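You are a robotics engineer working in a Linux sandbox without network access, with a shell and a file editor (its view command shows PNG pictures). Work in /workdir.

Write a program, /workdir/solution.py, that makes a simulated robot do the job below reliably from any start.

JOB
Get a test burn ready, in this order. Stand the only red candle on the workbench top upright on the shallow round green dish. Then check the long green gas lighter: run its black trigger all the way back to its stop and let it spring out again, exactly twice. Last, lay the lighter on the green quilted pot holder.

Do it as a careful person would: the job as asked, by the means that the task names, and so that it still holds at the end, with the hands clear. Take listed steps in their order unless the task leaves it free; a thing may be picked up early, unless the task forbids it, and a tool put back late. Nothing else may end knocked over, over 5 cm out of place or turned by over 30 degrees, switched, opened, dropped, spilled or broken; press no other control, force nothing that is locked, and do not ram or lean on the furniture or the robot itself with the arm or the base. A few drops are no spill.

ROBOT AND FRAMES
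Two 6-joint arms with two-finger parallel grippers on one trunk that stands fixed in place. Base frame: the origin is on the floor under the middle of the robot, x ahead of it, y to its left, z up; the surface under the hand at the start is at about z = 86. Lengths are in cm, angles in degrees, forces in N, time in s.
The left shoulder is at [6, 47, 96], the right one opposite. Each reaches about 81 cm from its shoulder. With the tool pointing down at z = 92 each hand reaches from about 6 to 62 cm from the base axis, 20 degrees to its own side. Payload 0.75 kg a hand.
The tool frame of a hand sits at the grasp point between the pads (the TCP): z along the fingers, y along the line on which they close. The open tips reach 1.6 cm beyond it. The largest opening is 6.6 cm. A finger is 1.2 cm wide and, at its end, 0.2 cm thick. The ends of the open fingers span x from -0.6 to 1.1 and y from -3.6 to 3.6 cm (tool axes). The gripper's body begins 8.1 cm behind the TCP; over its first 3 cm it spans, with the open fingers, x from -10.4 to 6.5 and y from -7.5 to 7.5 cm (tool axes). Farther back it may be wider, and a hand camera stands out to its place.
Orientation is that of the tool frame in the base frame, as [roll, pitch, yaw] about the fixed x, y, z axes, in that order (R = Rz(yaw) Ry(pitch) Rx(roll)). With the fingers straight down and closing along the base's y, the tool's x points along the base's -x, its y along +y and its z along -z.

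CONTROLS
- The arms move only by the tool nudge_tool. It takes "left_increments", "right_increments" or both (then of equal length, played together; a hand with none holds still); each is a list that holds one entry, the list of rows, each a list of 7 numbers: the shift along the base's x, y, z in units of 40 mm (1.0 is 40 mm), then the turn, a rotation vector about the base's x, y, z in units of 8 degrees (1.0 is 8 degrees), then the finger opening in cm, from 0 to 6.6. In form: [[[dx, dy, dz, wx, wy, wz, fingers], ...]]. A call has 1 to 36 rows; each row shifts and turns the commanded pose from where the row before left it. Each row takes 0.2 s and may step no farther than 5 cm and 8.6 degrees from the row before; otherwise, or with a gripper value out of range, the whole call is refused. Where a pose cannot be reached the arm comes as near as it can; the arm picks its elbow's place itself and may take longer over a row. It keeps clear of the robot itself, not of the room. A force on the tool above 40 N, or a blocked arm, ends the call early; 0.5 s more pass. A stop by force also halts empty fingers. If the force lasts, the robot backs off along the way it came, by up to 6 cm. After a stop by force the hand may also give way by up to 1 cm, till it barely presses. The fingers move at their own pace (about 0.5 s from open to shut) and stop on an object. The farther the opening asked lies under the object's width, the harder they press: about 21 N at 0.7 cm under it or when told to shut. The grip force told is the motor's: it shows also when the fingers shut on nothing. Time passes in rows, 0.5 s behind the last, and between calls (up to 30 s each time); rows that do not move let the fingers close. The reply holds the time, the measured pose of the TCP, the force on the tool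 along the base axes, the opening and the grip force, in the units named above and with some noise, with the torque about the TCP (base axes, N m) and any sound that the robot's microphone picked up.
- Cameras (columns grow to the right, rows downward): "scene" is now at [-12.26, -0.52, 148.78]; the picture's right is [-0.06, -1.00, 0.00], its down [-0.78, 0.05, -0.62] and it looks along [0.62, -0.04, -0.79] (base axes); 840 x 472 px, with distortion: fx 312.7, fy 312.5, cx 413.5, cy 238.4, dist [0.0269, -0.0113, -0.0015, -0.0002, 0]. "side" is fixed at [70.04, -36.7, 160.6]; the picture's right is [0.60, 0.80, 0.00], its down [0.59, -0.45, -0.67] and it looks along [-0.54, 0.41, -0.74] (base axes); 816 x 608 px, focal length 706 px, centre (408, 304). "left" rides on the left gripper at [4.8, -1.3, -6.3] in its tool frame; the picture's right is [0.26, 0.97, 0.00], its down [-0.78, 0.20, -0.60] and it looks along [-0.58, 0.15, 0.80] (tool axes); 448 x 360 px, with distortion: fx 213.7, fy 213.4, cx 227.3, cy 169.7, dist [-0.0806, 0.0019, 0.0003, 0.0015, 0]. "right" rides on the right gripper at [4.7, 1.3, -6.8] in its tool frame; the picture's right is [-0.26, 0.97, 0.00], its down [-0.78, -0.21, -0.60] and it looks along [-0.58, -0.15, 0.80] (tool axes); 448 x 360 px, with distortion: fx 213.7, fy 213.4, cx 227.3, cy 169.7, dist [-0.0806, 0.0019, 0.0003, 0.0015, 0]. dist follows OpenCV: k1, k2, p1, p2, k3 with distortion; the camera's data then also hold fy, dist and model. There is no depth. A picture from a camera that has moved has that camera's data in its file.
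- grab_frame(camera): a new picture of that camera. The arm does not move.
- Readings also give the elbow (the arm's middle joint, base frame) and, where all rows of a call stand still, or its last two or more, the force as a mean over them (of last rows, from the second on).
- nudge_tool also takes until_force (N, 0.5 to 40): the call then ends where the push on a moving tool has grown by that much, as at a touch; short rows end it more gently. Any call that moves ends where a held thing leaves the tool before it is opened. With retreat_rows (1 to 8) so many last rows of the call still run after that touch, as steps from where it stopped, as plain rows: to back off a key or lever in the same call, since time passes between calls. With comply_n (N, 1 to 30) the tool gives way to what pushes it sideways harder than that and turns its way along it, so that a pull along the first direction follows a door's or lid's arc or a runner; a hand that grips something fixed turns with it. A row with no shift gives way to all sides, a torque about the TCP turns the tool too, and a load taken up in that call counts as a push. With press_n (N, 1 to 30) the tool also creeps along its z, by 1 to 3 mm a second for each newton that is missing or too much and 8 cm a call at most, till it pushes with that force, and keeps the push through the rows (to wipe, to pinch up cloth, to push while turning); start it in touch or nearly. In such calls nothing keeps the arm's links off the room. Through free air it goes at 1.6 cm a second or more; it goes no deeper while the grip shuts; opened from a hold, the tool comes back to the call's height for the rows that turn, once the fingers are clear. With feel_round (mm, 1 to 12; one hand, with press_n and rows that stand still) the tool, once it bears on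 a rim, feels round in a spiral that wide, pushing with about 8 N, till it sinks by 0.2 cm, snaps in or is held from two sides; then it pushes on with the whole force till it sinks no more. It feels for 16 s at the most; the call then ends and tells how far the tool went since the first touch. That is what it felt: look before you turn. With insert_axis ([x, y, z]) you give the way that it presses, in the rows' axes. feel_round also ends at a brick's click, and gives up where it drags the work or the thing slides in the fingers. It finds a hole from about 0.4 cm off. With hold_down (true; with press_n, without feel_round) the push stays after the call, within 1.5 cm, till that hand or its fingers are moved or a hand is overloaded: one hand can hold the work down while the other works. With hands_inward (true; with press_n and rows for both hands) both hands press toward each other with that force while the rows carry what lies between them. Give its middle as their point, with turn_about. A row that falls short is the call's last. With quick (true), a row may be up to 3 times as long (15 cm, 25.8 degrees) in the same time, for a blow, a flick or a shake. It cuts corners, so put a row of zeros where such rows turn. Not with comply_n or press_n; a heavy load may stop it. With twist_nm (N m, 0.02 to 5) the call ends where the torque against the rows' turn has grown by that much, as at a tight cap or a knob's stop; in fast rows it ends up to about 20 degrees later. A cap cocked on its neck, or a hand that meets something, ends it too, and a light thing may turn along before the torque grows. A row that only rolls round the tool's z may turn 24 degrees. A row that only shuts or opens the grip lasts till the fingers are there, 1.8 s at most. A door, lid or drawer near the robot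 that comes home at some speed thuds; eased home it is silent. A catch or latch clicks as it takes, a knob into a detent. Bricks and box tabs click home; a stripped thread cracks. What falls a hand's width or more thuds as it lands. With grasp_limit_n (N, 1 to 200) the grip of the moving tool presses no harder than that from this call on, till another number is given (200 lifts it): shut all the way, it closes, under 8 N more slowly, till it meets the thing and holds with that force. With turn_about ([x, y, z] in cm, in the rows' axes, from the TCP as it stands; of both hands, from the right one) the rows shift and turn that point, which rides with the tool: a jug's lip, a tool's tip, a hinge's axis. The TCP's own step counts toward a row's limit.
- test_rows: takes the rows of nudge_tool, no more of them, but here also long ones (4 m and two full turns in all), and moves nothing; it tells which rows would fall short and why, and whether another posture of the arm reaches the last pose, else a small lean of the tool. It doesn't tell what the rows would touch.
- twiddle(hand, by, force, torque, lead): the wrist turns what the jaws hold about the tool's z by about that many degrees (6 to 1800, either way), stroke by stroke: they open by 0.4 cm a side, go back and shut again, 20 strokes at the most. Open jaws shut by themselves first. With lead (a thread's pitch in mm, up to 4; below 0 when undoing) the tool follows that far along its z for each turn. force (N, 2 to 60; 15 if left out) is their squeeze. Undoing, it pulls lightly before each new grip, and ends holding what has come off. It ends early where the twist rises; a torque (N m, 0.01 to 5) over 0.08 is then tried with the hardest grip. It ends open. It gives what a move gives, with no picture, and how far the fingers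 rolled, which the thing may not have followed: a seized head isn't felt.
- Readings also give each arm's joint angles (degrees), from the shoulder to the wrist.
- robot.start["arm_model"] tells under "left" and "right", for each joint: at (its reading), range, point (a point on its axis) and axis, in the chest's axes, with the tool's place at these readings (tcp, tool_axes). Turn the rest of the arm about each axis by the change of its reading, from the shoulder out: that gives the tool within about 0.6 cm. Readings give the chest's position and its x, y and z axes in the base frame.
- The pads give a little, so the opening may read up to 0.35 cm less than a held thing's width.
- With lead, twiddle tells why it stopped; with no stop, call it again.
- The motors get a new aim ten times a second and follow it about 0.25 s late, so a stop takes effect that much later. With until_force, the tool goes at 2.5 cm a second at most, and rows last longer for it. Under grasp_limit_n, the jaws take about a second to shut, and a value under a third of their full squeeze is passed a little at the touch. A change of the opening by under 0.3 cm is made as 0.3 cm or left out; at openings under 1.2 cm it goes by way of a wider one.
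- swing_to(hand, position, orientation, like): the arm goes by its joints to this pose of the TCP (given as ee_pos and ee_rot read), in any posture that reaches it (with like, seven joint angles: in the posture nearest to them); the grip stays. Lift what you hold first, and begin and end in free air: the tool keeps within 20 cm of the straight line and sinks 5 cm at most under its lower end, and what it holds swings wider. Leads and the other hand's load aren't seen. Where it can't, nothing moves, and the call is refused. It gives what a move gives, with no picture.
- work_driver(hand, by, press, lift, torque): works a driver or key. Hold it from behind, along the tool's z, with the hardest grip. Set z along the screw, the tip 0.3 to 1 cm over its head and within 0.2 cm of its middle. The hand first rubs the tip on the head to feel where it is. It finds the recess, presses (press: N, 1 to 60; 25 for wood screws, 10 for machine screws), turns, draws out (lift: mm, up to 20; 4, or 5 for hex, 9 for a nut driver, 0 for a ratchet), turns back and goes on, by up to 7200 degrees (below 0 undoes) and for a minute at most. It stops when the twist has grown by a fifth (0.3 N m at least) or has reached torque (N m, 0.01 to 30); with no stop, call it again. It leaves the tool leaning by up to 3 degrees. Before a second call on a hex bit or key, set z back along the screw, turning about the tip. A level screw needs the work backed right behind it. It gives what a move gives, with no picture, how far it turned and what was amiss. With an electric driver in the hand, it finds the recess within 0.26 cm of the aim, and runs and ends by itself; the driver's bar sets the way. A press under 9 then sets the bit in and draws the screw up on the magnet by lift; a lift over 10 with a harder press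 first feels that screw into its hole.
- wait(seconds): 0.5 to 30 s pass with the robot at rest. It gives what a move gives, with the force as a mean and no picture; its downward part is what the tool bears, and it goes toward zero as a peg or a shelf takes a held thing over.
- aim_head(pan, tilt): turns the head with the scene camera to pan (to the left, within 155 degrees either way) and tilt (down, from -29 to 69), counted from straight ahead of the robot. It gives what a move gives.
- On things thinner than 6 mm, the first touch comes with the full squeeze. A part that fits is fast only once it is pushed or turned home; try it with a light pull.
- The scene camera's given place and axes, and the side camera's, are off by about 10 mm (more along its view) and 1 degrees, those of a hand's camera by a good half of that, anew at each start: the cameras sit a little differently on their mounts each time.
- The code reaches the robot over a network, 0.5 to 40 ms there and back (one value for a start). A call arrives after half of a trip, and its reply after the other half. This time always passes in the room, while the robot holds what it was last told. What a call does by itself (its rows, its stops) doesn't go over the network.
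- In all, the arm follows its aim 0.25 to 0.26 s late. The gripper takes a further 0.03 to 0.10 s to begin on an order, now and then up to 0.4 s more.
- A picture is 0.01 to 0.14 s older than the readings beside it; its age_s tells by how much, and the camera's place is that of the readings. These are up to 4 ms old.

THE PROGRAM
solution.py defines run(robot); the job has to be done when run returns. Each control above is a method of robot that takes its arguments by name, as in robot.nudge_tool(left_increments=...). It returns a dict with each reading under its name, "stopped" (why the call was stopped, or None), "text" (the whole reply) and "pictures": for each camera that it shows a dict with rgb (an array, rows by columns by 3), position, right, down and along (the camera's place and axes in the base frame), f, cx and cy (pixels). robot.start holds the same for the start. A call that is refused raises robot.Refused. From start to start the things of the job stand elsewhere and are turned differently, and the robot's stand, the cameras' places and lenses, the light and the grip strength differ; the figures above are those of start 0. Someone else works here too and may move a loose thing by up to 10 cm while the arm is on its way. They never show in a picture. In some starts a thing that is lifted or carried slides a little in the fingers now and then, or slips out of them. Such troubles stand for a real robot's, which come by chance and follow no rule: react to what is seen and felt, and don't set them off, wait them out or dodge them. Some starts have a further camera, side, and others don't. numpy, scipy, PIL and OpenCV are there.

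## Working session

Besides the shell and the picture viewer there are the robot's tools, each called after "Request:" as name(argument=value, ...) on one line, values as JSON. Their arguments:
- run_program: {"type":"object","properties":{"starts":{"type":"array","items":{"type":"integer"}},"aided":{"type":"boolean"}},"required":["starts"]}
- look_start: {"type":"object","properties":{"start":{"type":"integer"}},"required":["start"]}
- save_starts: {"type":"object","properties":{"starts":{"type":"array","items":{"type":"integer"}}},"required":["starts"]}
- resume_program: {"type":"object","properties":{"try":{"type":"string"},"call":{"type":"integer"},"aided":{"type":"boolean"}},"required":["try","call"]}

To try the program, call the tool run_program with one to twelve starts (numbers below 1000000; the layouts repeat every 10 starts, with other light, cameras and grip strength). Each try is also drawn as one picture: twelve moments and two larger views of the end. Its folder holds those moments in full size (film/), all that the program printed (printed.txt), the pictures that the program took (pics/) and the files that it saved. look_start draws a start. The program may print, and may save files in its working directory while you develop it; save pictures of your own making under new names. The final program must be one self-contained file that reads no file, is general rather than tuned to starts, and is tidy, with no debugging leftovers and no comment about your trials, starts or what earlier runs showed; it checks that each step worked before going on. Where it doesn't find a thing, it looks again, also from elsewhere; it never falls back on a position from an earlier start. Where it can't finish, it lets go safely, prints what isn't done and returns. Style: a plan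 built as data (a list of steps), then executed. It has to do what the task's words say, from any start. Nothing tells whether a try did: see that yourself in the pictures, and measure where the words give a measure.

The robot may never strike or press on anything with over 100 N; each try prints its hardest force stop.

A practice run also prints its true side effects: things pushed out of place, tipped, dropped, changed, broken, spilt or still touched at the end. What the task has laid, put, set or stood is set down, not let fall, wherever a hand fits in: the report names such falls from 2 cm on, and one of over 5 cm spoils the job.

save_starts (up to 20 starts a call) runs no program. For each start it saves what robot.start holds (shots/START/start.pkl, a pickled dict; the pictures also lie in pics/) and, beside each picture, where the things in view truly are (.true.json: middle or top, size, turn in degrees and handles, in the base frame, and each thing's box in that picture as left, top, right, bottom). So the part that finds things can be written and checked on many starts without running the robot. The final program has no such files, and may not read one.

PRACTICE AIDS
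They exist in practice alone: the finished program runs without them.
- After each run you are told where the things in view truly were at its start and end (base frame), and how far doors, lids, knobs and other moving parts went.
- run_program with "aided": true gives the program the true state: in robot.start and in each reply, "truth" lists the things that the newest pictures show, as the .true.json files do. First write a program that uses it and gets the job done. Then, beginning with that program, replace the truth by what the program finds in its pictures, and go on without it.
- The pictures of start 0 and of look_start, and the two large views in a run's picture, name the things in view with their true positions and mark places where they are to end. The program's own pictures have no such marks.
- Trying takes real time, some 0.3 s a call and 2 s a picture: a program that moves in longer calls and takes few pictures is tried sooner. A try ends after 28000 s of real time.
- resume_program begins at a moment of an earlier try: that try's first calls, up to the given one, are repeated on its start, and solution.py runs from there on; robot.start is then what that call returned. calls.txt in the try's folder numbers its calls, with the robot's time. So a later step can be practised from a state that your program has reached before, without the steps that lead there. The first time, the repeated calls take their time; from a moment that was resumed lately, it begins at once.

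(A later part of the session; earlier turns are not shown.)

```bash
cd /workdir && sed -n 1,420p solution.py
```

```text
"""Get a test burn ready: candle on the dish, lighter clicked twice, lighter on the pot holder.

The head camera finds the things roughly. The hand cameras, calibrated against their own
fingers, then give each thing's place relative to the fingertips by fitting its outline.
Lengths are in cm, angles in degrees, forces in N.
"""
from collections import namedtuple

import cv2
import numpy as np
from scipy.optimize import least_squares
from scipy.spatial.transform import Rotation

# ---------------------------------------------------------------- geometry

UP = np.array([0.0, 0.0, 1.0])
BENCH_Z = 86.0
WORK_AREA = ((12.0, 75.0), (-55.0, 65.0))


def rot(vector):
    """Rotation matrix of a rotation vector."""
    return cv2.Rodrigues(np.radians(np.asarray(vector, float)))[0]


def rotvec(matrix):
    return Rotation.from_matrix(matrix).as_rotvec(degrees=True)


def norm(vector):
    return float(np.linalg.norm(vector))


def flat(vector):
    return np.array([vector[0], vector[1], 0.0])


def direction(angle):
    return np.array([np.cos(np.radians(angle)), np.sin(np.radians(angle)), 0.0])


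def angle_of(vector):
    return float(np.degrees(np.arctan2(vector[1], vector[0])))


def angle_between(first, second):
    return float(np.degrees(np.arctan2(norm(np.cross(first, second)), first @ second)))


def wrap(angle, period=360.0):
    return (angle + period / 2) % period - period / 2


def ramp(values, zero, one):
    return np.clip((values - zero) / (one - zero), 0.0, 1.0)


def grid(*axes):
    return np.stack(np.meshgrid(*axes, indexing="ij"), -1).reshape(-1, len(axes)).astype(float)


def ring(radius, z, count=48):
    return np.array([radius * direction(a) + z * UP for a in np.arange(count) * 360 / count])


def rounded(corners, radius, heights=(-90, -60, -30, 0, 30, 60, 90)):
    """Points on the hull of balls round the given corners."""
    ball = np.vstack([ring(radius * direction(h)[0], radius * direction(h)[1], 24) for h in heights])
    return (corners[:, None] + ball).reshape(-1, 3)


def in_work_area(point):
    return all(low < value < high for value, (low, high) in zip(point, WORK_AREA))


# ---------------------------------------------------------------- the things

# A shape is a list of convex parts, each a cloud of surface points and the name of its colour.
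# The candle's wick points along its z; the lighter's barrel points along its x.
CANDLE_RADIUS, CANDLE_HALF = 1.9, 2.6
CANDLE = [(np.vstack([ring(CANDLE_RADIUS, -CANDLE_HALF), ring(CANDLE_RADIUS, CANDLE_HALF)]), "red")]
DISH_RADIUS, DISH_FLOOR = 5.5, 0.5
DISH = [(np.vstack([ring(DISH_RADIUS, 1.25), ring(DISH_RADIUS - 0.1, 1.5), ring(3.3, 0.0)]), "olive")]
HOLDER_HALF, HOLDER_TOP = 7.4, 1.1
HOLDER = [(rounded(grid([-4.3, 4.3], [-4.3, 4.3], [0.2, 0.7]), HOLDER_HALF - 4.3, [0]), "green or dark")]
LIGHTER = [(rounded(grid([-4.95, 4.95], [-0.7, 0.7], [-0.43, 0.43]), 0.57), "dull"),
           (grid([-4.4, -0.32], [-0.62, 0.62], [1.0]), "bright")]
TRIGGER_TOP = np.array([3.33, 0.0, 1.8])
TRIGGER_TRAVEL = 0.5

# A hand camera's sighting is exact relative to that hand's pose as it is read.
Sighting = namedtuple("Sighting", "position axes quality")


# ---------------------------------------------------------------- pictures

def sample(image, pixels):
    """Image values at an array (..., 2) of pixels; zero outside the image."""
    maps = np.atleast_2d(pixels[..., 0]), np.atleast_2d(pixels[..., 1])
    values = cv2.remap(image, *(m.astype(np.float32) for m in maps), cv2.INTER_LINEAR)
    return values.reshape(pixels.shape[:-1] + image.shape[2:])


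class Picture:
    """A camera frame with its pose, and soft masks of the colours that matter."""

    def __init__(self, data):
        self.lens = np.array([[data["f"], 0, data["cx"]],
                              [0, data.get("fy", data["f"]), data["cy"]], [0, 0, 1]], float)
        self.distortion = np.array(data.get("dist", np.zeros(5)), float)
        self.position = np.array(data["position"], float)
        self.axes = rot(rotvec(np.array([data["right"], data["down"], data["along"]]).T))
        self.pivot = None
        self.rgb = cv2.GaussianBlur(np.asarray(data["rgb"], np.float32), (0, 0), 0.9)
        self.clear = np.zeros(self.rgb.shape[:2], np.float32)
        self.clear[3:-3, 3:-3] = 1
        self.masks = self._colour_masks()

    def _colour_masks(self):
        pixels = cv2.blur(self.rgb, (9, 9))[::3, ::3].reshape(-1, 3)
        black = pixels[pixels.sum(1) <= np.percentile(pixels.sum(1), 1)].mean(0)
        r, g, b = np.maximum(self.rgb - black + 2, 0.5).transpose(2, 0, 1)
        value, chroma = np.maximum(r, g), np.hypot(g - b, r - g)
        saturation = chroma / (value + 3)
        hue = wrap(np.degrees(np.arctan2(g - b, r - g)) - 90) + 90
        green = ramp(chroma, 2, 5) * ramp(hue, 90, 110) * ramp(hue, 190, 175)
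        vivid = green * ramp(saturation, 0.68, 0.8) * ramp(hue, 140, 132)
        return {
            "red": ramp(chroma, 4, 8) * ramp(hue, 24, 14) * ramp(hue, -35, -20) * ramp(saturation, 0.3, 0.45),
            "olive": ramp(chroma, 2, 5) * ramp(hue, 52, 64) * ramp(hue, 120, 105) * ramp(saturation, 0.7, 0.55)
            * ramp(value, 110, 80),
            "green": green,
            "vivid": vivid,
            "green or dark": np.maximum(green, ramp(r / g, 1.2, 1.0)),
            "bright": 2 * np.log(value + 8),
            "dull": -2 * np.log(value + 8) - 2 * vivid,
        }

    def pixels_of(self, local):
        """Pixels of points given in the camera's own frame."""
        x, y = np.moveaxis(local[..., :2] / np.maximum(local[..., 2:], 0.5), -1, 0)
        k1, k2, p1, p2, k3 = self.distortion
        r2 = np.minimum(x * x + y * y, 3.0)
        scale = 1 + r2 * (k1 + r2 * (k2 + r2 * k3)) + 2 * (p1 * y + p2 * x)
        return np.stack([x * scale + p2 * r2, y * scale + p1 * r2], -1) \
            * np.diag(self.lens)[:2] + self.lens[:2, 2]

    def project(self, points):
        return self.pixels_of((points - self.position) @ self.axes)

    def on_plane(self, pixels, z):
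        """Where the pixels' rays meet a level plane; far off for rays that do not."""
        ideal = cv2.undistortPoints(np.asarray(pixels, float).reshape(-1, 1, 2), self.lens, self.distortion)
        rays = np.c_[ideal[:, 0], np.ones(len(ideal))] @ self.axes.T
        return self.position + rays * (self.position[2] - z) / np.maximum(-rays[:, 2:], 0.01)

    def covers(self, points):
        """Whether points are ahead and, for a hand camera, near enough to be told apart."""
        rays = points - self.position
        return (rays @ self.axes[:, 2] > 2) & (np.linalg.norm(rays, axis=-1) < (200 if self.pivot is None else 36))

    def blobs(self, colour, least=25):
        """Pixel lists of the patches of a colour, largest first."""
        mask = (self.masks[colour] * self.clear > 0.5).astype(np.uint8)
        mask = cv2.morphologyEx(mask, cv2.MORPH_OPEN, np.ones((4, 4), np.uint8))
        _, labels, stats, _ = cv2.connectedComponentsWithStats(mask)
        areas = stats[1:, cv2.CC_STAT_AREA]
        return [np.argwhere(labels == i + 1)[:, ::-1] for i in np.argsort(-areas)[:8] if areas[i] >= least]

    def hide(self, pixels, margin=3):
        """Leave the hull of these pixels out of all fitting."""
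        hull = cv2.convexHull(np.clip(pixels, -2000, 2000).astype(np.int32))
        cv2.fillConvexPoly(self.clear, hull, 0)
        cv2.polylines(self.clear, [hull], True, 0, 2 * margin)

    def hide_shape(self, shape, sighting):
        self.hide(self.project(sighting.position + shape[0][0] @ sighting.axes.T), 2)

    def mean(self, values, pixels):
        """Mean of those values whose pixels are in clear view."""
        weights = sample(self.clear, pixels)
        return float((values * weights).sum() / max(weights.sum(), 3.0))

    def edges(self, pixels, normals, reach, colour=None):
        """Seek along each normal where a colour ends or, with none given, the sharpest change."""
        step, width = (1.0, 3) if colour else (0.25, 4)
        offsets = np.arange(-reach - (width - 0.5) * step, reach + width * step, step)
        lines = pixels[:, None] + offsets[:, None] * normals[:, None]
        sums = np.cumsum(sample(self.masks[colour] if colour else self.rgb, lines), 1) / width
        sums = np.concatenate([0 * sums[:, :1], sums], 1)
        drop = 2 * sums[:, width:-width] - sums[:, :-2 * width] - sums[:, 2 * width:]
        strength = drop / 0.3 if colour else np.linalg.norm(drop, axis=2) / 2.5
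        places = np.linspace(-reach, reach, strength.shape[1])
        best = (strength * (1 - 0.25 * np.abs(places) / reach)).argmax(1)
        found = pixels + places[best, None] * normals
        good = (strength.max(1) > 1) & (np.abs(places[best]) < reach) & (sample(self.clear, found) > 0.9)
        return found, good


def unit_normals(pixels, further):
    tangents = further - pixels
    return tangents[:, ::-1] * [1, -1] / (np.linalg.norm(tangents, axis=1, keepdims=True) + 1e-9)


# ---------------------------------------------------------------- hand cameras

FINGERTIP = np.array([0.29, 0.0, 1.6])
KNUCKLE = grid([-3.0, 1.5], [0.5, 3.6], [-4.5, -2.3])


def finger_corners(opening, side, length=1.0):
    """The outline of one finger's end in the tool frame: outer edge, tip, inner edge."""
    outer, inner = np.array([0.775, 0.225, 1.6]), np.array([-0.19, -0.01, 1.6])
    corners = np.array([outer + length * np.array([0.536, 1.079, -2.6]), outer, [0.775, -0.01, 1.6],
                        inner, inner + length * np.array([-1.607, 0.441, -4.5])])
    return (corners + [0, opening / 2, 0]) * [1, side, 1]


def calibrate_mount(picture, place, axes, opening):
    """Refine a hand camera's pose in the tool frame from its view of the open fingers.

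    Returns the place, the axes and the share of the fingers' outline that agrees.
    """
    points, ahead = [], []
    for side in (-1, 1):
        corners = finger_corners(opening, side)
        for first, count in ((0, 14), (2, 6), (3, 18)):
            span = corners[first + 1] - corners[first]
            line = corners[first] + np.linspace(0.15, norm(span) - 0.15, count)[:, None] * span / norm(span)
            points.append(line)
            ahead.append(line - 0.01 * side * span)
    points, ahead = np.vstack(points), np.vstack(ahead)

    def seen(x, which):
        return picture.pixels_of(((which - place) @ axes - x[:3]) @ rot(x[3:]))

    normals = unit_normals(seen(np.zeros(6), points), seen(np.zeros(6), ahead))
    shifts = grid(np.arange(-2, 2, 0.13), np.arange(-2, 2, 0.13), np.arange(-3, 3, 0.3))
    trial = picture.pixels_of((points - place) @ axes - shifts[:, None])
    light = np.log(np.exp(picture.masks["bright"] / 2) + 17)
    contrast = np.clip(sample(light, trial + 4 * normals) - sample(light, trial - 4 * normals), -0.7, 0.7)
    x = np.r_[shifts[contrast.sum(1).argmax()], 0, 0, 0]
    for reach in (6, 3, 2):
        normals = unit_normals(seen(x, points), seen(x, ahead))
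        found, good = picture.edges(seen(x, points), normals, reach)

        def misses(x):
            return ((seen(x, points) - found) * normals).sum(1)

        x = least_squares(lambda x: np.r_[misses(x)[good] / 0.5, x / [0.6, 0.6, 1, 0.5, 0.5, 0.5]],
                          x, loss="soft_l1", f_scale=2).x
    return place + axes @ x[:3], axes @ rot(x[3:]), float(np.mean(good & (np.abs(misses(x)) < 1)))


# ---------------------------------------------------------------- finding things

def outline(cloud, pixels, count):
    """Evenly spread points on a convex part's outline, and points just further along it."""
    hull = cv2.convexHull(pixels.astype(np.float32), returnPoints=False)[:, 0]
    corners = cloud[np.r_[hull, hull[0]]]
    walked = np.r_[0, np.cumsum(np.linalg.norm(np.diff(corners, axis=0), axis=1))]
    stops = (np.arange(count) + 0.5) * walked[-1] / count
    return [np.stack([np.interp(stops + more, walked, c) for c in corners.T], 1) for more in (0, 0.02)]


def fit_shape(picture, shape, position, axes, free_tilt=3.0):
    """Fit a shape's outline: its place and yaw, and for a hand camera the error of the hand's tilt."""
    if picture.pivot is None:
        pivot, spread, reaches = position, np.array([5, 5, 0.02, 20, 0.1, 0.1]), (8, 4, 2, 1.5)
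    else:
        pivot, spread, reaches = picture.pivot, np.array([5, 5, 0.6, 20, free_tilt, free_tilt]), (20, 12, 6, 3, 2)

    def posed(x):
        tilt = rot((x[4], x[5], 0))
        return pivot + tilt @ (position + x[:3] - pivot), tilt @ rot(UP * x[3]) @ axes

    def placed(x, points):
        origin, turned = posed(x)
        return origin + points @ turned.T

    def seen(x, points):
        return picture.project(placed(x, points))

    def undistorted(x, points):
        local = (placed(x, points) - picture.position) @ picture.axes
        return 1000 * local[:, :2] / np.maximum(local[:, 2:], 0.5)

    x = np.zeros(6)
    for reach in reaches:
        rough = reach > 3
        parts = []
        for (cloud, colour), count in zip(shape, (90, 36) if axes[2, 2] > 0.7 else (90,)):
            points, ahead = outline(cloud, undistorted(x, cloud), count)
            normals = unit_normals(seen(x, points), seen(x, ahead))
            parts.append((points, normals,
                          *picture.edges(seen(x, points), normals, reach, colour if rough else None)))
        points, normals, found, good = (np.concatenate(column) for column in zip(*parts))
        if good.sum() < 12:
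            return Sighting(position, axes, 0.0)
        noise = reach / 3 if rough else 0.8

        def misses(x):
            return ((seen(x, points) - found) * normals).sum(1)

        def costs(x):
            scaled = misses(x)[good] / noise
            return np.r_[0.6 * np.sign(scaled) * np.sqrt(np.log1p(scaled ** 2)), x / spread]

        x = least_squares(costs, x, x_scale=[1, 1, 1, 5, 5, 5], max_nfev=15).x
    in_view = sample(picture.clear, seen(x, points)) > 0.9
    quality = (good & (np.abs(misses(x)) < 1.2)).sum() / max(in_view.sum(), 0.5 * len(points))
    return Sighting(*posed(x), float(quality))


class TopView:
    """A picture laid out on a level plane over the work area."""

    CELL = 0.3

    def __init__(self, picture, z):
        xs, ys = (np.arange(low, high, self.CELL) for low, high in WORK_AREA)
        self.places = grid(xs, ys, [z]).reshape(len(xs), len(ys), 3)
        pixels = picture.project(self.places)
        self.clear = sample(picture.clear, pixels) * picture.covers(self.places)
        self.masks = {name: sample(mask, pixels) for name, mask in picture.masks.items()}

    def morph(self, image, operation, width):
        size = 2 * round(width / self.CELL / 2) + 1
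        return cv2.morphologyEx(image, operation, cv2.getStructuringElement(cv2.MORPH_ELLIPSE, (size, size)))

    def dark_green_bars(self):
        """Narrow greenish things that are darker than their ground, with labels and glare filled in."""
        filled = self.morph(self.masks["dull"] - 12 * (1 - self.clear), cv2.MORPH_CLOSE, 2.4)
        narrow = ramp(self.morph(filled, cv2.MORPH_TOPHAT, 6.0), 0.4, 1.6) * (1 - self.masks["vivid"])
        return narrow * self.morph(self.masks["green"] + self.masks["olive"], cv2.MORPH_CLOSE, 2.4).clip(0, 1)

    def matches(self, mask, half, corner, yaws, count):
        """Likely places on the bench, and yaws, of a rounded rectangle in a mask."""
        shown = mask * self.clear
        span = np.arange(-38, 39) * self.CELL
        scores = []
        for yaw in yaws:
            beyond = np.abs(grid(span, span, [0]) @ rot(UP * yaw))[:, :2] - half + corner
            gap = (np.linalg.norm(np.maximum(beyond, 0), axis=1) - corner).reshape(len(span), -1)
            terms = ((1.25 * shown - 0.25 * self.clear, gap < 0), (-shown, (gap > 0.5) & (gap < 2)))
            scores.append(sum(cv2.filter2D(image, -1, zone / zone.sum(), borderType=cv2.BORDER_CONSTANT)
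                              for image, zone in terms))
        scores, found = np.array(scores), []
        while len(found) < count and scores.max() > 0.15:
            k, i, j = np.unravel_index(scores.argmax(), scores.shape)
            found.append((flat(self.places[i, j]) + BENCH_Z * UP, rot(UP * yaws[k])))
            scores[:, np.linalg.norm(self.places - self.places[i, j], axis=2) < 3] = 0
        return found


def best_of(sightings, least):
    return max((s for s in sightings if s.quality >= least), key=lambda s: s.quality, default=None)


def rod_contrast(picture, sighting, axis, along, aside):
    """How clearly a thin rod shows against what lies on both sides of it."""
    line = sighting.position + np.outer(along, axis)
    across = np.cross(axis, sighting.position - picture.position)
    left, middle, right = (picture.project(line + k * aside * across / norm(across)) for k in (-1, 0, 1))
    light = np.log(picture.rgb + 10)
    differences = [np.linalg.norm(sample(light, middle) - sample(light, side), axis=1) for side in (left, right)]
    return picture.mean(np.minimum(*differences), middle)


def label_contrast(picture, lighter):
    """How much brighter the label's place is than the rim beside it and than the trigger's place."""
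    def pixels(xs, y, z):
        return picture.project(lighter.position + grid(xs, [y], [z]) @ lighter.axes.T)

    along = np.linspace(-4.0, -0.7, 12)
    label = pixels(along, 0.3, 1.0)
    others = [pixels(along, -1.0, 0.9), pixels(along, 1.0, 0.9), pixels(4.5 + along / 2, 0, 1.8),
              pixels(0 * along - 5.0, 0.3, 1.0)]
    light, left, right, trigger, butt = (sample(picture.masks["bright"], p) for p in [label] + others)
    return picture.mean(light - np.max([(left + right) / 2, trigger, butt], 0), label)


def find_dish(picture):
    view = TopView(picture, BENCH_Z + 1.3)
    poses = view.matches(view.masks["olive"], DISH_RADIUS, DISH_RADIUS, [0], 2)
    return best_of((fit_shape(picture, DISH, *pose) for pose in poses), 0.5)


def find_holder(picture):
    """The pot holder; as its hem is uneven, it is judged by the green inside and outside its outline."""
    def judged(holder):
        rim = HOLDER[0][0] @ holder.axes.T
        rim = rim[np.linalg.norm(rim, axis=1) > HOLDER_HALF + 1]
        inside, outside = (picture.project(holder.position + scale * rim + 0.6 * UP) for scale in (0.72, 1.25))
        green = [picture.mean(sample(picture.masks["green"], pixels), pixels) for pixels in (inside, outside)]
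        return holder._replace(quality=(holder.quality + 2 * (green[0] - green[1])) / 3)

    view = TopView(picture, BENCH_Z + 0.6)
    poses = view.matches(view.masks["green"], HOLDER_HALF, 3.0, range(0, 90, 10), 3)
    fits = [fit_shape(picture, HOLDER, *pose) for pose in poses]
    return best_of((judged(holder) for holder in fits if holder.quality > 0.2), 0.66)


def find_lighter(picture):
    """The lighter, label up or rolled over; its label or else its barrel tells the ends apart."""
    view = TopView(picture, BENCH_Z + 1.3)
    upright, rolled = [], []
    for place, axes in view.matches(view.dark_green_bars(), (5.6, 1.35), 0.5, range(0, 180, 6), 3):
        beside = picture.project(place + grid([-3, 0, 3], [-3.5, 3.5], [1.0]) @ axes.T)
        height = 1.0 + HOLDER_TOP * ramp(picture.mean(sample(picture.masks["green"], beside), beside), 0.3, 0.7)
        place = picture.on_plane(picture.project(place + UP), BENCH_Z + height)[0]
        body = fit_shape(picture, LIGHTER[:1], place, axes)
        ends = [body, body._replace(axes=rot(UP * 180) @ body.axes)]
        for slides in ([np.zeros(3)], grid(np.arange(-7, 0.6, 0.5), np.arange(-1.5, 1.6, 0.3), [0])):
            guesses = (end._replace(position=end.position + end.axes @ slide) for end in ends for slide in slides)
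            guess = max(guesses, key=lambda guess: label_contrast(picture, guess))
            whole = fit_shape(picture, LIGHTER, guess.position, guess.axes)
            if label_contrast(picture, whole) > 0.4:
                if whole.quality > 0.85:
                    return whole
```

View /workdir/runs/024_start234568/film.png

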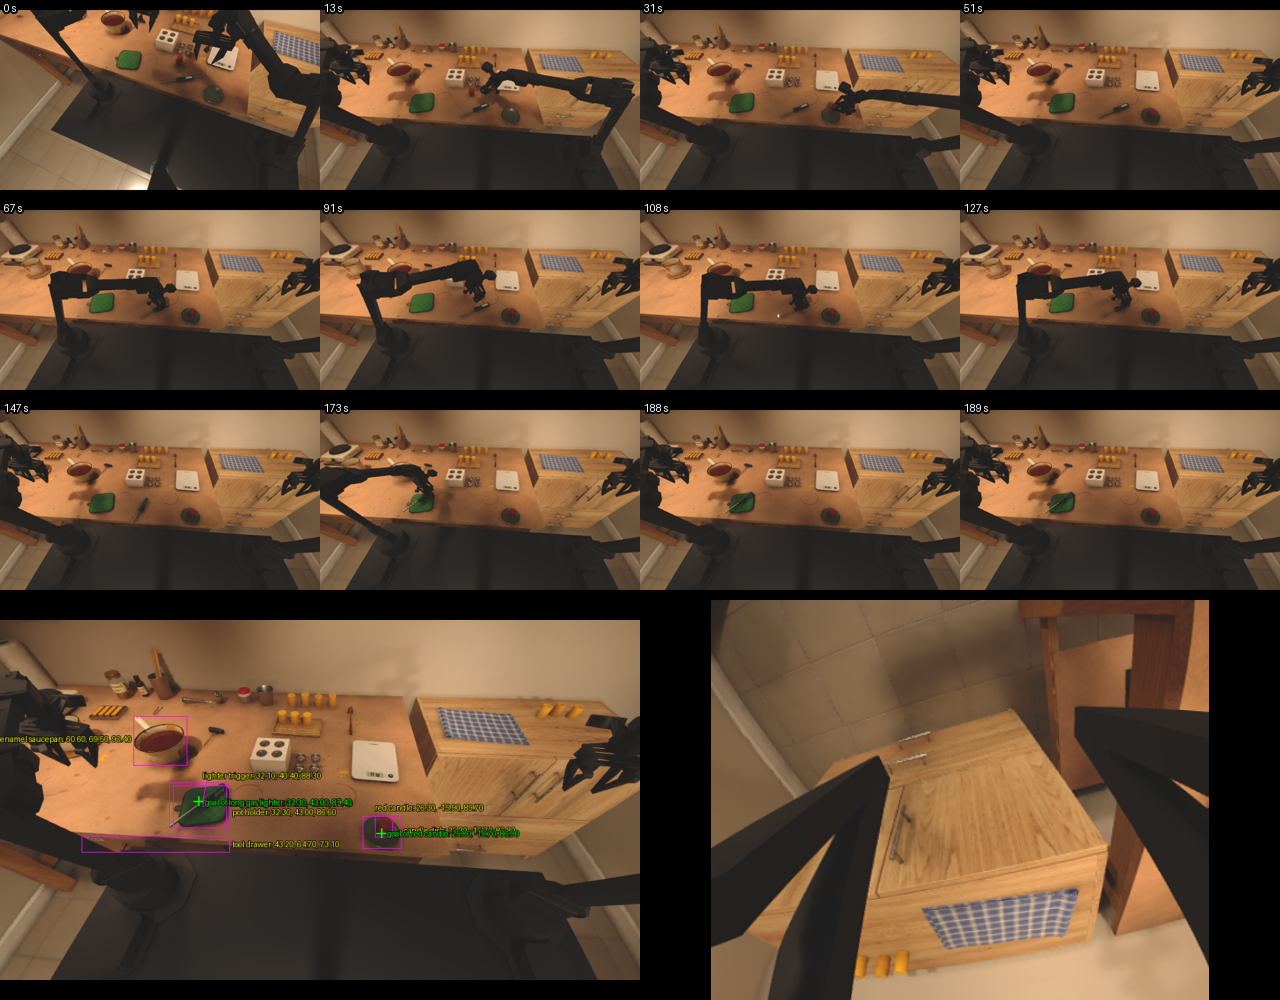

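View /workdir/runs/024_start1099/film.png

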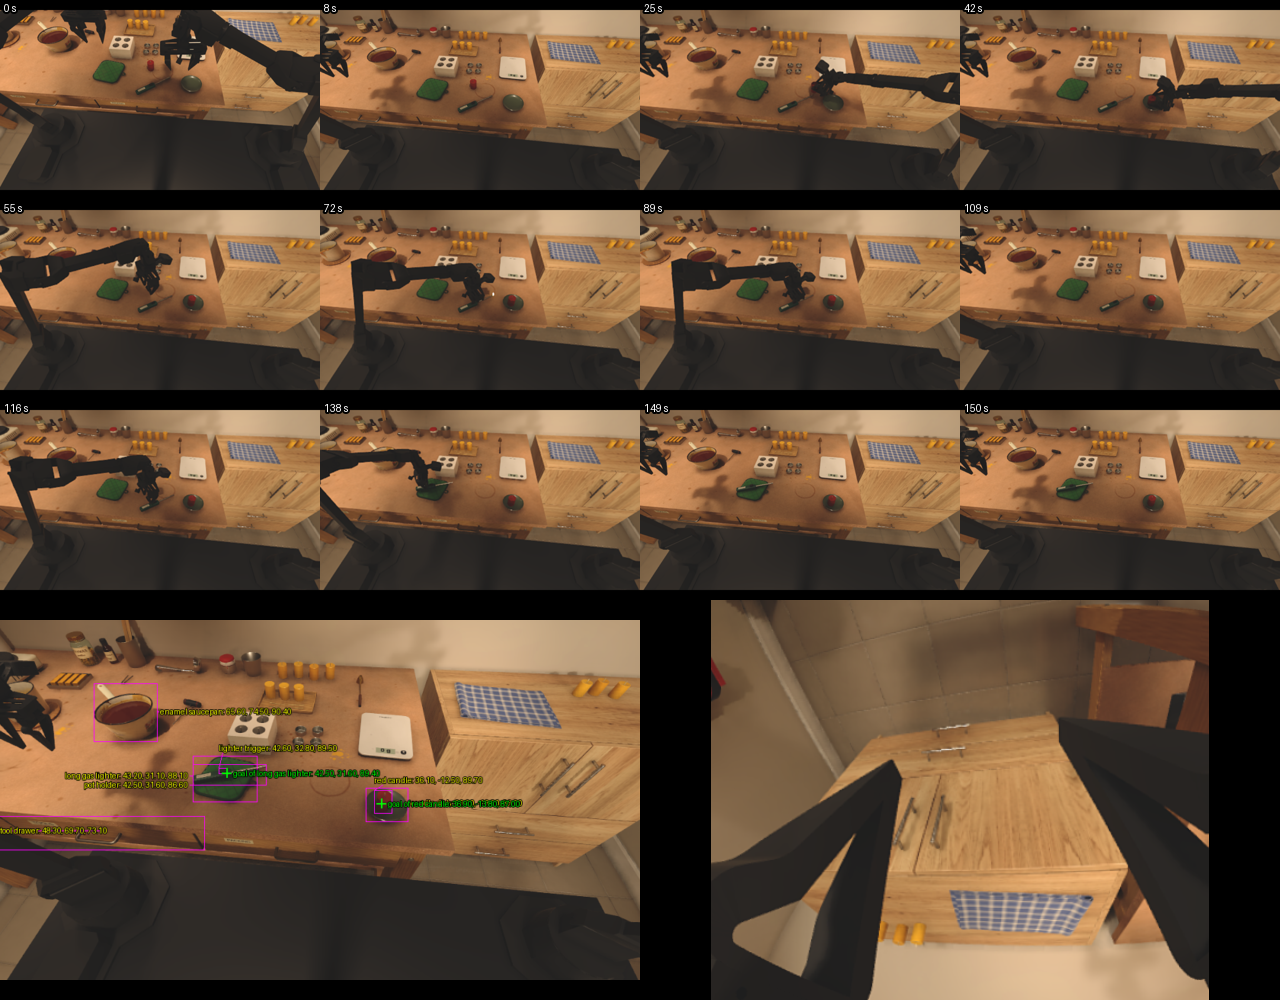

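```bash
cd /workdir && sed -n 420,780p solution.py
```

```text
                    return whole
                upright.append(whole)
        barrels = [rod_contrast(picture, end, end.axes[:, 0], np.linspace(6.2, 14, 20), 1.0) for end in ends]
        if max(barrels) > 0.1:
            axes = ends[np.argmax(barrels)].axes
            rolled += [fit_shape(picture, LIGHTER, place, axes @ rot((roll, 0, 0))) for roll in (90, 180)]
    return best_of(upright, 0.55) or best_of(rolled, 0.6)


def find_candle(picture):
    """The candle, standing or lying; a lying one has its z towards the wick."""
    standing, lying = [], []
    for blob in picture.blobs("red"):
        middle = picture.on_plane(blob.mean(0), BENCH_Z + CANDLE_HALF)[0]
        hull = cv2.convexHull(picture.project(middle + CANDLE[0][0]).astype(np.float32))
        if not (in_work_area(middle) and picture.covers(middle) and 0.4 < len(blob) / cv2.contourArea(hull) < 1.8):
            continue
        standing.append(fit_shape(picture, CANDLE, middle, np.eye(3)))
        if standing[-1].quality < 0.9:
            middle = picture.on_plane(blob.mean(0), BENCH_Z + CANDLE_RADIUS)[0]
            lying += [fit_shape(picture, CANDLE, middle, rot(UP * yaw) @ rot((0, 90, 0)))
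                      for yaw in range(0, 180, 30)]
    upright = best_of(standing, 0.5)
    fallen = best_of(lying, upright.quality + 0.1 if upright else 0.5)
    if fallen is None:
        return upright

    def wick_evidence(axes):
        hidden = max(0.0, direction(angle_between(axes[:, 2], fallen.position - picture.position))[0])
        return rod_contrast(picture, fallen, axes[:, 2], CANDLE_HALF + np.linspace(0.3, 1, 8), 0.4) + 0.3 * hidden ** 2

    return fallen._replace(axes=max([fallen.axes, rot(UP * 180) @ fallen.axes], key=wick_evidence))


# ---------------------------------------------------------------- arms

OPEN = 6.6
STILL = (np.zeros(3), np.zeros(3))
HAND_LENGTH, ARM_LENGTH = 20.0, 60.6
GRIPPER_BODY = grid([-10.4, 6.5], [-7.5, 7.5], [-8.1])
JOINT_STIFFNESS = np.array([43, 265, 1, 227, 10.4, 37.1, 10.4])  # N m per radian
PARKED = {"left": (30.0, 66.0, 106.0), "right": (30.0, -60.0, 106.0)}
TRAVEL_Z = 101.0


class Trouble(Exception):
    """Something did not go as meant; the step may be tried again."""


def orient(heading, lean=0.0, toward=None):
    """Tool axes with the camera facing `heading` and the fingers leaning from straight down."""
    toward = heading if toward is None else toward
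    upright = np.array([-direction(heading), direction(heading + 90), -UP]).T
    return rot(np.cross(direction(toward), UP) * lean) @ upright


def heading_and_lean(axes):
    """Split tool axes into a heading and the rotation vector of their lean."""
    swing = np.cross(-UP, axes[:, 2])
    lean = swing / max(norm(swing), 1e-9) * angle_between(-UP, axes[:, 2])
    return angle_of(-(rot(-lean) @ axes)[:, 0]), lean


class Arm:
    """One arm with its gripper and camera."""

    def __init__(self, robot, readings, side):
        self.robot, self.readings, self.side = robot, readings, side
        self.model = {key: np.array(value) for key, value in robot.start["arm_model"][side].items()}
        self.shoulder = robot.start["chest position"] + self.model["point"][1]
        self.opening = OPEN
        self.mount, self.mount_quality = None, -1.0
        self.parked, self.holding = False, False

    def read(self, name):
        return np.array(self.readings[f"{self.side}_{name}"], float)

    def pose(self):
        return self.read("ee_pos"), Rotation.from_euler("xyz", self.read("ee_rot"), degrees=True).as_matrix()

    def point(self, local):
        position, axes = self.pose()
        return position + axes @ local

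    def bearing(self, point):
        return angle_of(point - self.shoulder)

    def roll(self, point, axes):
        return wrap(heading_and_lean(axes)[0] - self.bearing(point - HAND_LENGTH * axes[:, 2]))

    def strain(self, position, axes, easy_reach=52.5):
        """How awkward a tool pose is; infinite where the arm cannot work."""
        wrist = position - HAND_LENGTH * axes[:, 2] - self.shoulder
        reach, roll = norm(wrist), abs(self.roll(position, axes))
        if reach > ARM_LENGTH - 3 or roll > 160 or (GRIPPER_BODY @ axes[2]).min() < -1.2:
            return np.inf
        slope = np.arcsin(wrist[2] / reach) - np.arccos(reach / ARM_LENGTH)
        bend = angle_between(direction(angle_of(wrist)) * np.cos(slope) + UP * np.sin(slope), axes[:, 2])
        excess = np.array([(reach - easy_reach) / 1.3, (18 - norm(flat(wrist))) / 2, (roll - 135) / 6,
                           (25 - bend) / 5, (bend - 105) / 5])
        return np.inf if bend > 122 else float((np.maximum(excess, 0) ** 2).sum())

    def give(self, force):
        """Shift and turn of the commanded pose that make the fingertip push with a force."""
        turned, offset, axes, points = np.eye(3), np.zeros(3), [], []
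        changes = self.read("joint angles") - self.model["at"]
        for axis, point, change in zip(self.model["axis"], self.model["point"], changes):
            axes.append(turned @ axis)
            points.append(turned @ point + offset)
            turned = turned @ rot(axis * change)
            offset = points[-1] - turned @ point
        tcp = turned @ self.model["tcp"] + offset
        tip = tcp + turned @ self.model["tool_axes"].T @ FINGERTIP
        bends = np.cross(axes, tip - points) / 100 @ force / JOINT_STIFFNESS
        return bends @ np.cross(axes, tcp - points), np.degrees(bends @ axes)

    def play(self, steps, **options):
        """Send (shift, turn) steps; returns why they were stopped, if they were."""
        rows = [[float(v) for v in (*shift / 4, *turn / 8, self.opening)] for shift, turn in steps]
        self.parked = False
        for first in range(0, len(rows), 36):
            increments = {f"{self.side}_increments": [rows[first:first + 36]]}
            self.readings.update(self.robot.nudge_tool(**increments, **options))
            if self.holding and (self.read("opening") < 1 or "left the tool" in self.readings["text"]):
                self.holding = False
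                if self.read("opening") > 0.12:  # a candle may be left hanging by its wick
                    self.set_down(1.5, 2.0)
                raise Trouble("it slipped out of the fingers")
            if self.readings["stopped"]:
                break
        return self.readings["stopped"]

    def steps_to(self, position, axes, pace):
        """Steps along a straight line, turning the way round that the wrist allows."""
        here, now = self.pose()
        (heading, lean), (end_heading, end_lean) = heading_and_lean(now), heading_and_lean(axes)
        roughly = self.roll(position, axes) - self.roll(here, now) + self.bearing(position) - self.bearing(here)
        turn = roughly + wrap(end_heading - heading - roughly)
        count = int(np.ceil(max(1, norm(position - here) / pace, (abs(turn) + norm(end_lean - lean)) / 7.5)))
        steps = []
        for share in np.arange(1, count + 1) / count:
            then = rot(lean + share * (end_lean - lean)) @ orient(heading + share * turn)
            steps.append(((position - here) / count, rotvec(then @ now.T)))
            now = then
        return steps

    def move(self, target, axes=None, local=(0, 0, 0), pace=1.5, within=0.4):
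        """Bring a point of the tool to a target, making up for what the soft joints lag."""
        axes = self.pose()[1] if axes is None else axes
        stops = 0
        for attempt in range(12):
            if attempt >= 2 and norm(rotvec(axes @ self.pose()[1].T)) < 5:
                axes = self.pose()[1]
            stops += bool(self.play(self.steps_to(target - axes @ local, axes, pace)))
            miss = norm(target - self.point(local))
            if stops > 2 or (miss < within and not self.readings["stopped"]):
                break
        if miss > within + 1:
            raise Trouble(f"the {self.side} hand could not get there")

    def grip(self, opening):
        self.opening = opening
        self.play([STILL])

    def carry(self, target, axes, local, within):
        """Move in short legs, so that the load keeps its height while the arm's sag changes."""
        position, now = self.pose()
        steps = self.steps_to(target - axes @ local, axes, 1.5)
        for count, (shift, turn) in enumerate(steps[:-2]):
            position, now = position + shift, rot(turn) @ now
            if count % 6 == 2:
                self.move(position, now, within=2.5)
        self.move(target, axes, local, within=within)

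    def rise(self):
        position = self.pose()[0]
        if position[2] < TRAVEL_Z - 3:
            inward = 0.4 * (TRAVEL_Z - position[2]) * ramp(norm(position - self.shoulder), 40, 55)
            self.move(flat(position) + TRAVEL_Z * UP - inward * direction(self.bearing(position)), within=3)

    def park(self):
        if not self.parked:
            self.rise()
            self.opening = OPEN
            self.move(np.array(PARKED[self.side]), orient(0), pace=3.5, within=4)
            self.parked = True
            if self.mount_quality < 0.8:
                self.picture()

    def set_down(self, gap, doubt):
        """Lower what is held, expected to land after `gap` give or take `doubt`, and ease off."""
        start = self.pose()[0]
        idle = 0.0
        for _ in range(int((gap + doubt + 6) / 0.3)):
            before = self.pose()[0]
            if self.play([(0.5 * flat(start - before) - 0.3 * UP, np.zeros(3))]):
                return
            height = self.pose()[0][2]
            idle = idle + 0.3 if before[2] - height < 0.1 else 0.0
            left = gap - (start[2] - height)
            borne = self.read("ft_force")[2] > (15 if left < doubt else 26)
            if left < -doubt or (idle and borne) or idle > 3:
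                break
        self.play([(min(idle + 0.3, 1.2) * UP, np.zeros(3))])

    def let_go(self):
        """Open the fingers a little and lift them off whatever stands between them."""
        self.holding = False
        if self.opening == 0:
            self.grip(min(OPEN, self.read("opening") + 2.4))
        position = self.pose()[0]
        if position[2] < TRAVEL_Z - 6:
            self.move(position + 4 * UP, pace=1, within=2)

    def picture(self):
        """A hand camera picture with the fingers hidden; open fingers also calibrate the mount."""
        picture = Picture(self.robot.grab_frame(camera=self.side)["pictures"][self.side])
        position, axes = self.pose()
        opening = float(self.read("opening"))
        if self.mount_quality < 0.8 and self.opening == OPEN:
            *mount, quality = calibrate_mount(picture, (picture.position - position) @ axes,
                                              axes.T @ picture.axes, opening)
            if quality > self.mount_quality:
                self.mount, self.mount_quality = mount, quality
        picture.position, picture.axes = position + axes @ self.mount[0], axes @ self.mount[1]
        picture.pivot = position
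        for side in (-1, 1):
            for part in (finger_corners(opening, side, 1.5), (KNUCKLE + [0, opening / 2, 0]) * [1, side, 1]):
                picture.hide(picture.project(position + part @ axes.T))
        return picture


# ---------------------------------------------------------------- ways to handle the things

# `hold` is where the thing's origin lies in the tool frame. `turn` and `shift` take the thing to
# its rest: `offset` from the middle of its support or, with none, on the bench for a new grip.
Grip = namedtuple("Grip", "cost arm axes hold turn shift offset", defaults=(None,) * 6)
NO_GRIP = Grip(np.inf)
CARRY_HEIGHT = 3.8


def tip_reach(axes):
    """How far the fingertips' lowest corner lies below their middle."""
    return 0.2 + 0.6 * norm(flat(axes[:, 2]))


class Candle:
    name, shape, long_axis, widths, opening = "red candle", CANDLE, 2, (3.0, 4.4), OPEN
    support, support_shape, support_top, may_be_off = "green dish", DISH, DISH_FLOOR, 1.8
    find, find_support = staticmethod(find_candle), staticmethod(find_dish)

    @staticmethod
    def grips(candle, arm):
        """(cost, tool axes, hold) of each way to take it."""
        if candle.axes[2, 2] > 0.7:
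            for aside, lean in grid([-20, 0, 20], range(16, 49, 4)):
                axes = orient(arm.bearing(candle.position) + aside, lean)
                yield (aside / 20) ** 2 + (lean / 12) ** 2, axes, np.array([0.25, 0, 0.8]) - 1.2 * UP @ axes
        else:
            for half_turn, lean, aside in grid([0, 180], [-38, -25, -12, 0, 12, 24, 36, 48], [-18, 0, 18]):
                axes = rot(aside * candle.axes[:, 2]) @ orient(angle_of(candle.axes[:, 2]) + half_turn, lean)
                yield (lean / 20) ** 2 + (aside / 5) ** 2, axes, np.array([0.25, 0, 1.1])

    @staticmethod
    def rests(candle, dish):
        """(cost, turn, offset) of each way to put it on its support."""
        upright = np.eye(3) if candle.axes[2, 2] > 0.7 else rot(90 * np.cross(candle.axes[:, 2], UP))
        for yaw in range(-180, 180, 15):
            yield (yaw / 60) ** 2, rot(UP * yaw) @ upright, np.zeros(3)


class Lighter:
    name, shape, long_axis, widths, opening = "lighter", LIGHTER, 0, (1.5, 3.2), 5.2
    support, support_shape, support_top, may_be_off = "pot holder", HOLDER, HOLDER_TOP, 5.2
    find, find_support = staticmethod(find_lighter), staticmethod(find_holder)

    @staticmethod
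    def grips(lighter, arm):
        """By the body, behind the trigger; farther behind it when it faces a finger."""
        behind = lighter.axes[:, 0] * (0 if lighter.axes[2, 2] > 0.7 else 1.2)
        for half_turn, lean in grid([0, 180], range(-28, 41, 4)):
            axes = orient(angle_of(-lighter.axes[:, 0]) + half_turn, lean)
            hold = FINGERTIP + (behind + (0.55 - tip_reach(axes)) * UP) @ axes
            blind = half_turn / 180 * (1 + (max(lean - 16, 0) / 4) ** 2)  # the butt hides the pot holder
            yield blind + (lean / 12) ** 2, axes, hold

    @staticmethod
    def rests(lighter, holder):
        """Best along a diagonal, with the barrel kept away from the things at the back."""
        for turn in range(-120, 121, 5):
            yaw = wrap(angle_of(lighter.axes[:, 0]) + turn)
            askew = abs(wrap(yaw - angle_of(holder.axes[:, 0]) - 45, 90))
            cost = (turn / 50) ** 2 + (askew / 15) ** 2 + (max(0, 75 - abs(yaw)) / 8) ** 2
            yield cost, rot(UP * turn), (askew / 30 - 3.3) * direction(yaw)


def cheapest(grips):
    return min(grips, key=lambda grip: grip.cost, default=NO_GRIP)


def resting_height(thing, axes):
    return thing.shape[0][0][:, np.abs(axes[2]).argmax()].max()


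def plan_carry(arms, thing, sighting, place, rests):
    """The easiest grip with which one hand takes a thing to one of the rests round a place."""
    grips = []
    for arm in arms:
        for cost, axes, hold in thing.grips(sighting, arm):
            start = sighting.position - axes @ hold
            cost += arm.strain(start, axes)
            for extra, turn, offset in rests if cost < np.inf else []:
                shift = flat(place + offset - sighting.position)
                end = sighting.position + shift + CARRY_HEIGHT * UP - turn @ axes @ hold
                rolled = arm.roll(end, turn @ axes) - arm.roll(start, axes)
                strain = arm.strain(end, turn @ axes, 50)
                if abs(rolled) < 180 and strain < 16:
                    grips.append(Grip(cost + extra + strain + (rolled / 90) ** 2, arm, axes, hold, turn, shift, offset))
    return cheapest(grips)


def plan_delivery(arms, thing, sighting, support):
    return plan_carry(arms, thing, sighting, support.position, list(thing.rests(sighting, support)))


def plan_relay(arms, thing, sighting, support, taken):
    """A grip that turns a thing where it is, or puts it beside its support, ready for a new grip."""
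    inward = np.array([1, -np.sign(support.position[1]), 1])
    places = [sighting.position, *(support.position + grid([-2, 2], range(11, 48, 6), [0]) * inward)]
    yaws = [0] if sighting.axes[2, thing.long_axis] > 0.7 else range(-135, 136, 45)
    grips = []
    for place in places:
        for yaw in yaws:
            turn = rot(UP * yaw)
            moved = Sighting(flat(place) + sighting.position[2] * UP, turn @ sighting.axes, sighting.quality)
            covered = footprint(thing, moved)
            room = gaps(covered, taken).min()
            unknown = (covered[:, 0] > support.position[0] + 5) & (gaps(covered, footprint(thing, sighting)) > 2.5)
            if room < 3 or unknown.any():
                continue
            first = plan_carry(arms, thing, sighting, place, [((yaw / 90) ** 2, turn, np.zeros(3))])
            cost = 5 + first.cost + 0.5 * max(0, 8 - room) ** 2
            if cost < cheapest(grips).cost:
                grips.append(first._replace(cost=cost + plan_delivery(arms, thing, moved, support).cost, offset=None))
    return cheapest(grips)


def follow(picture, thing, last):
    """A thing where it was last seen or, failing that, wherever it is now."""
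    again = fit_shape(picture, thing.shape, last.position, last.axes)
    found = thing.find(picture) if again.quality < 0.78 else None
    return best_of([again, found or again], 0.55)


def confirm(picture, shape, last):
    """A shape of which too little shows to find it, if its outline still fits where it was last seen."""
    again = fit_shape(picture, shape, last.position, last.axes)
    return again if again.quality > 0.55 and norm(flat(again.position - last.position)) < 2 else None


def footprint(thing, sighting):
```

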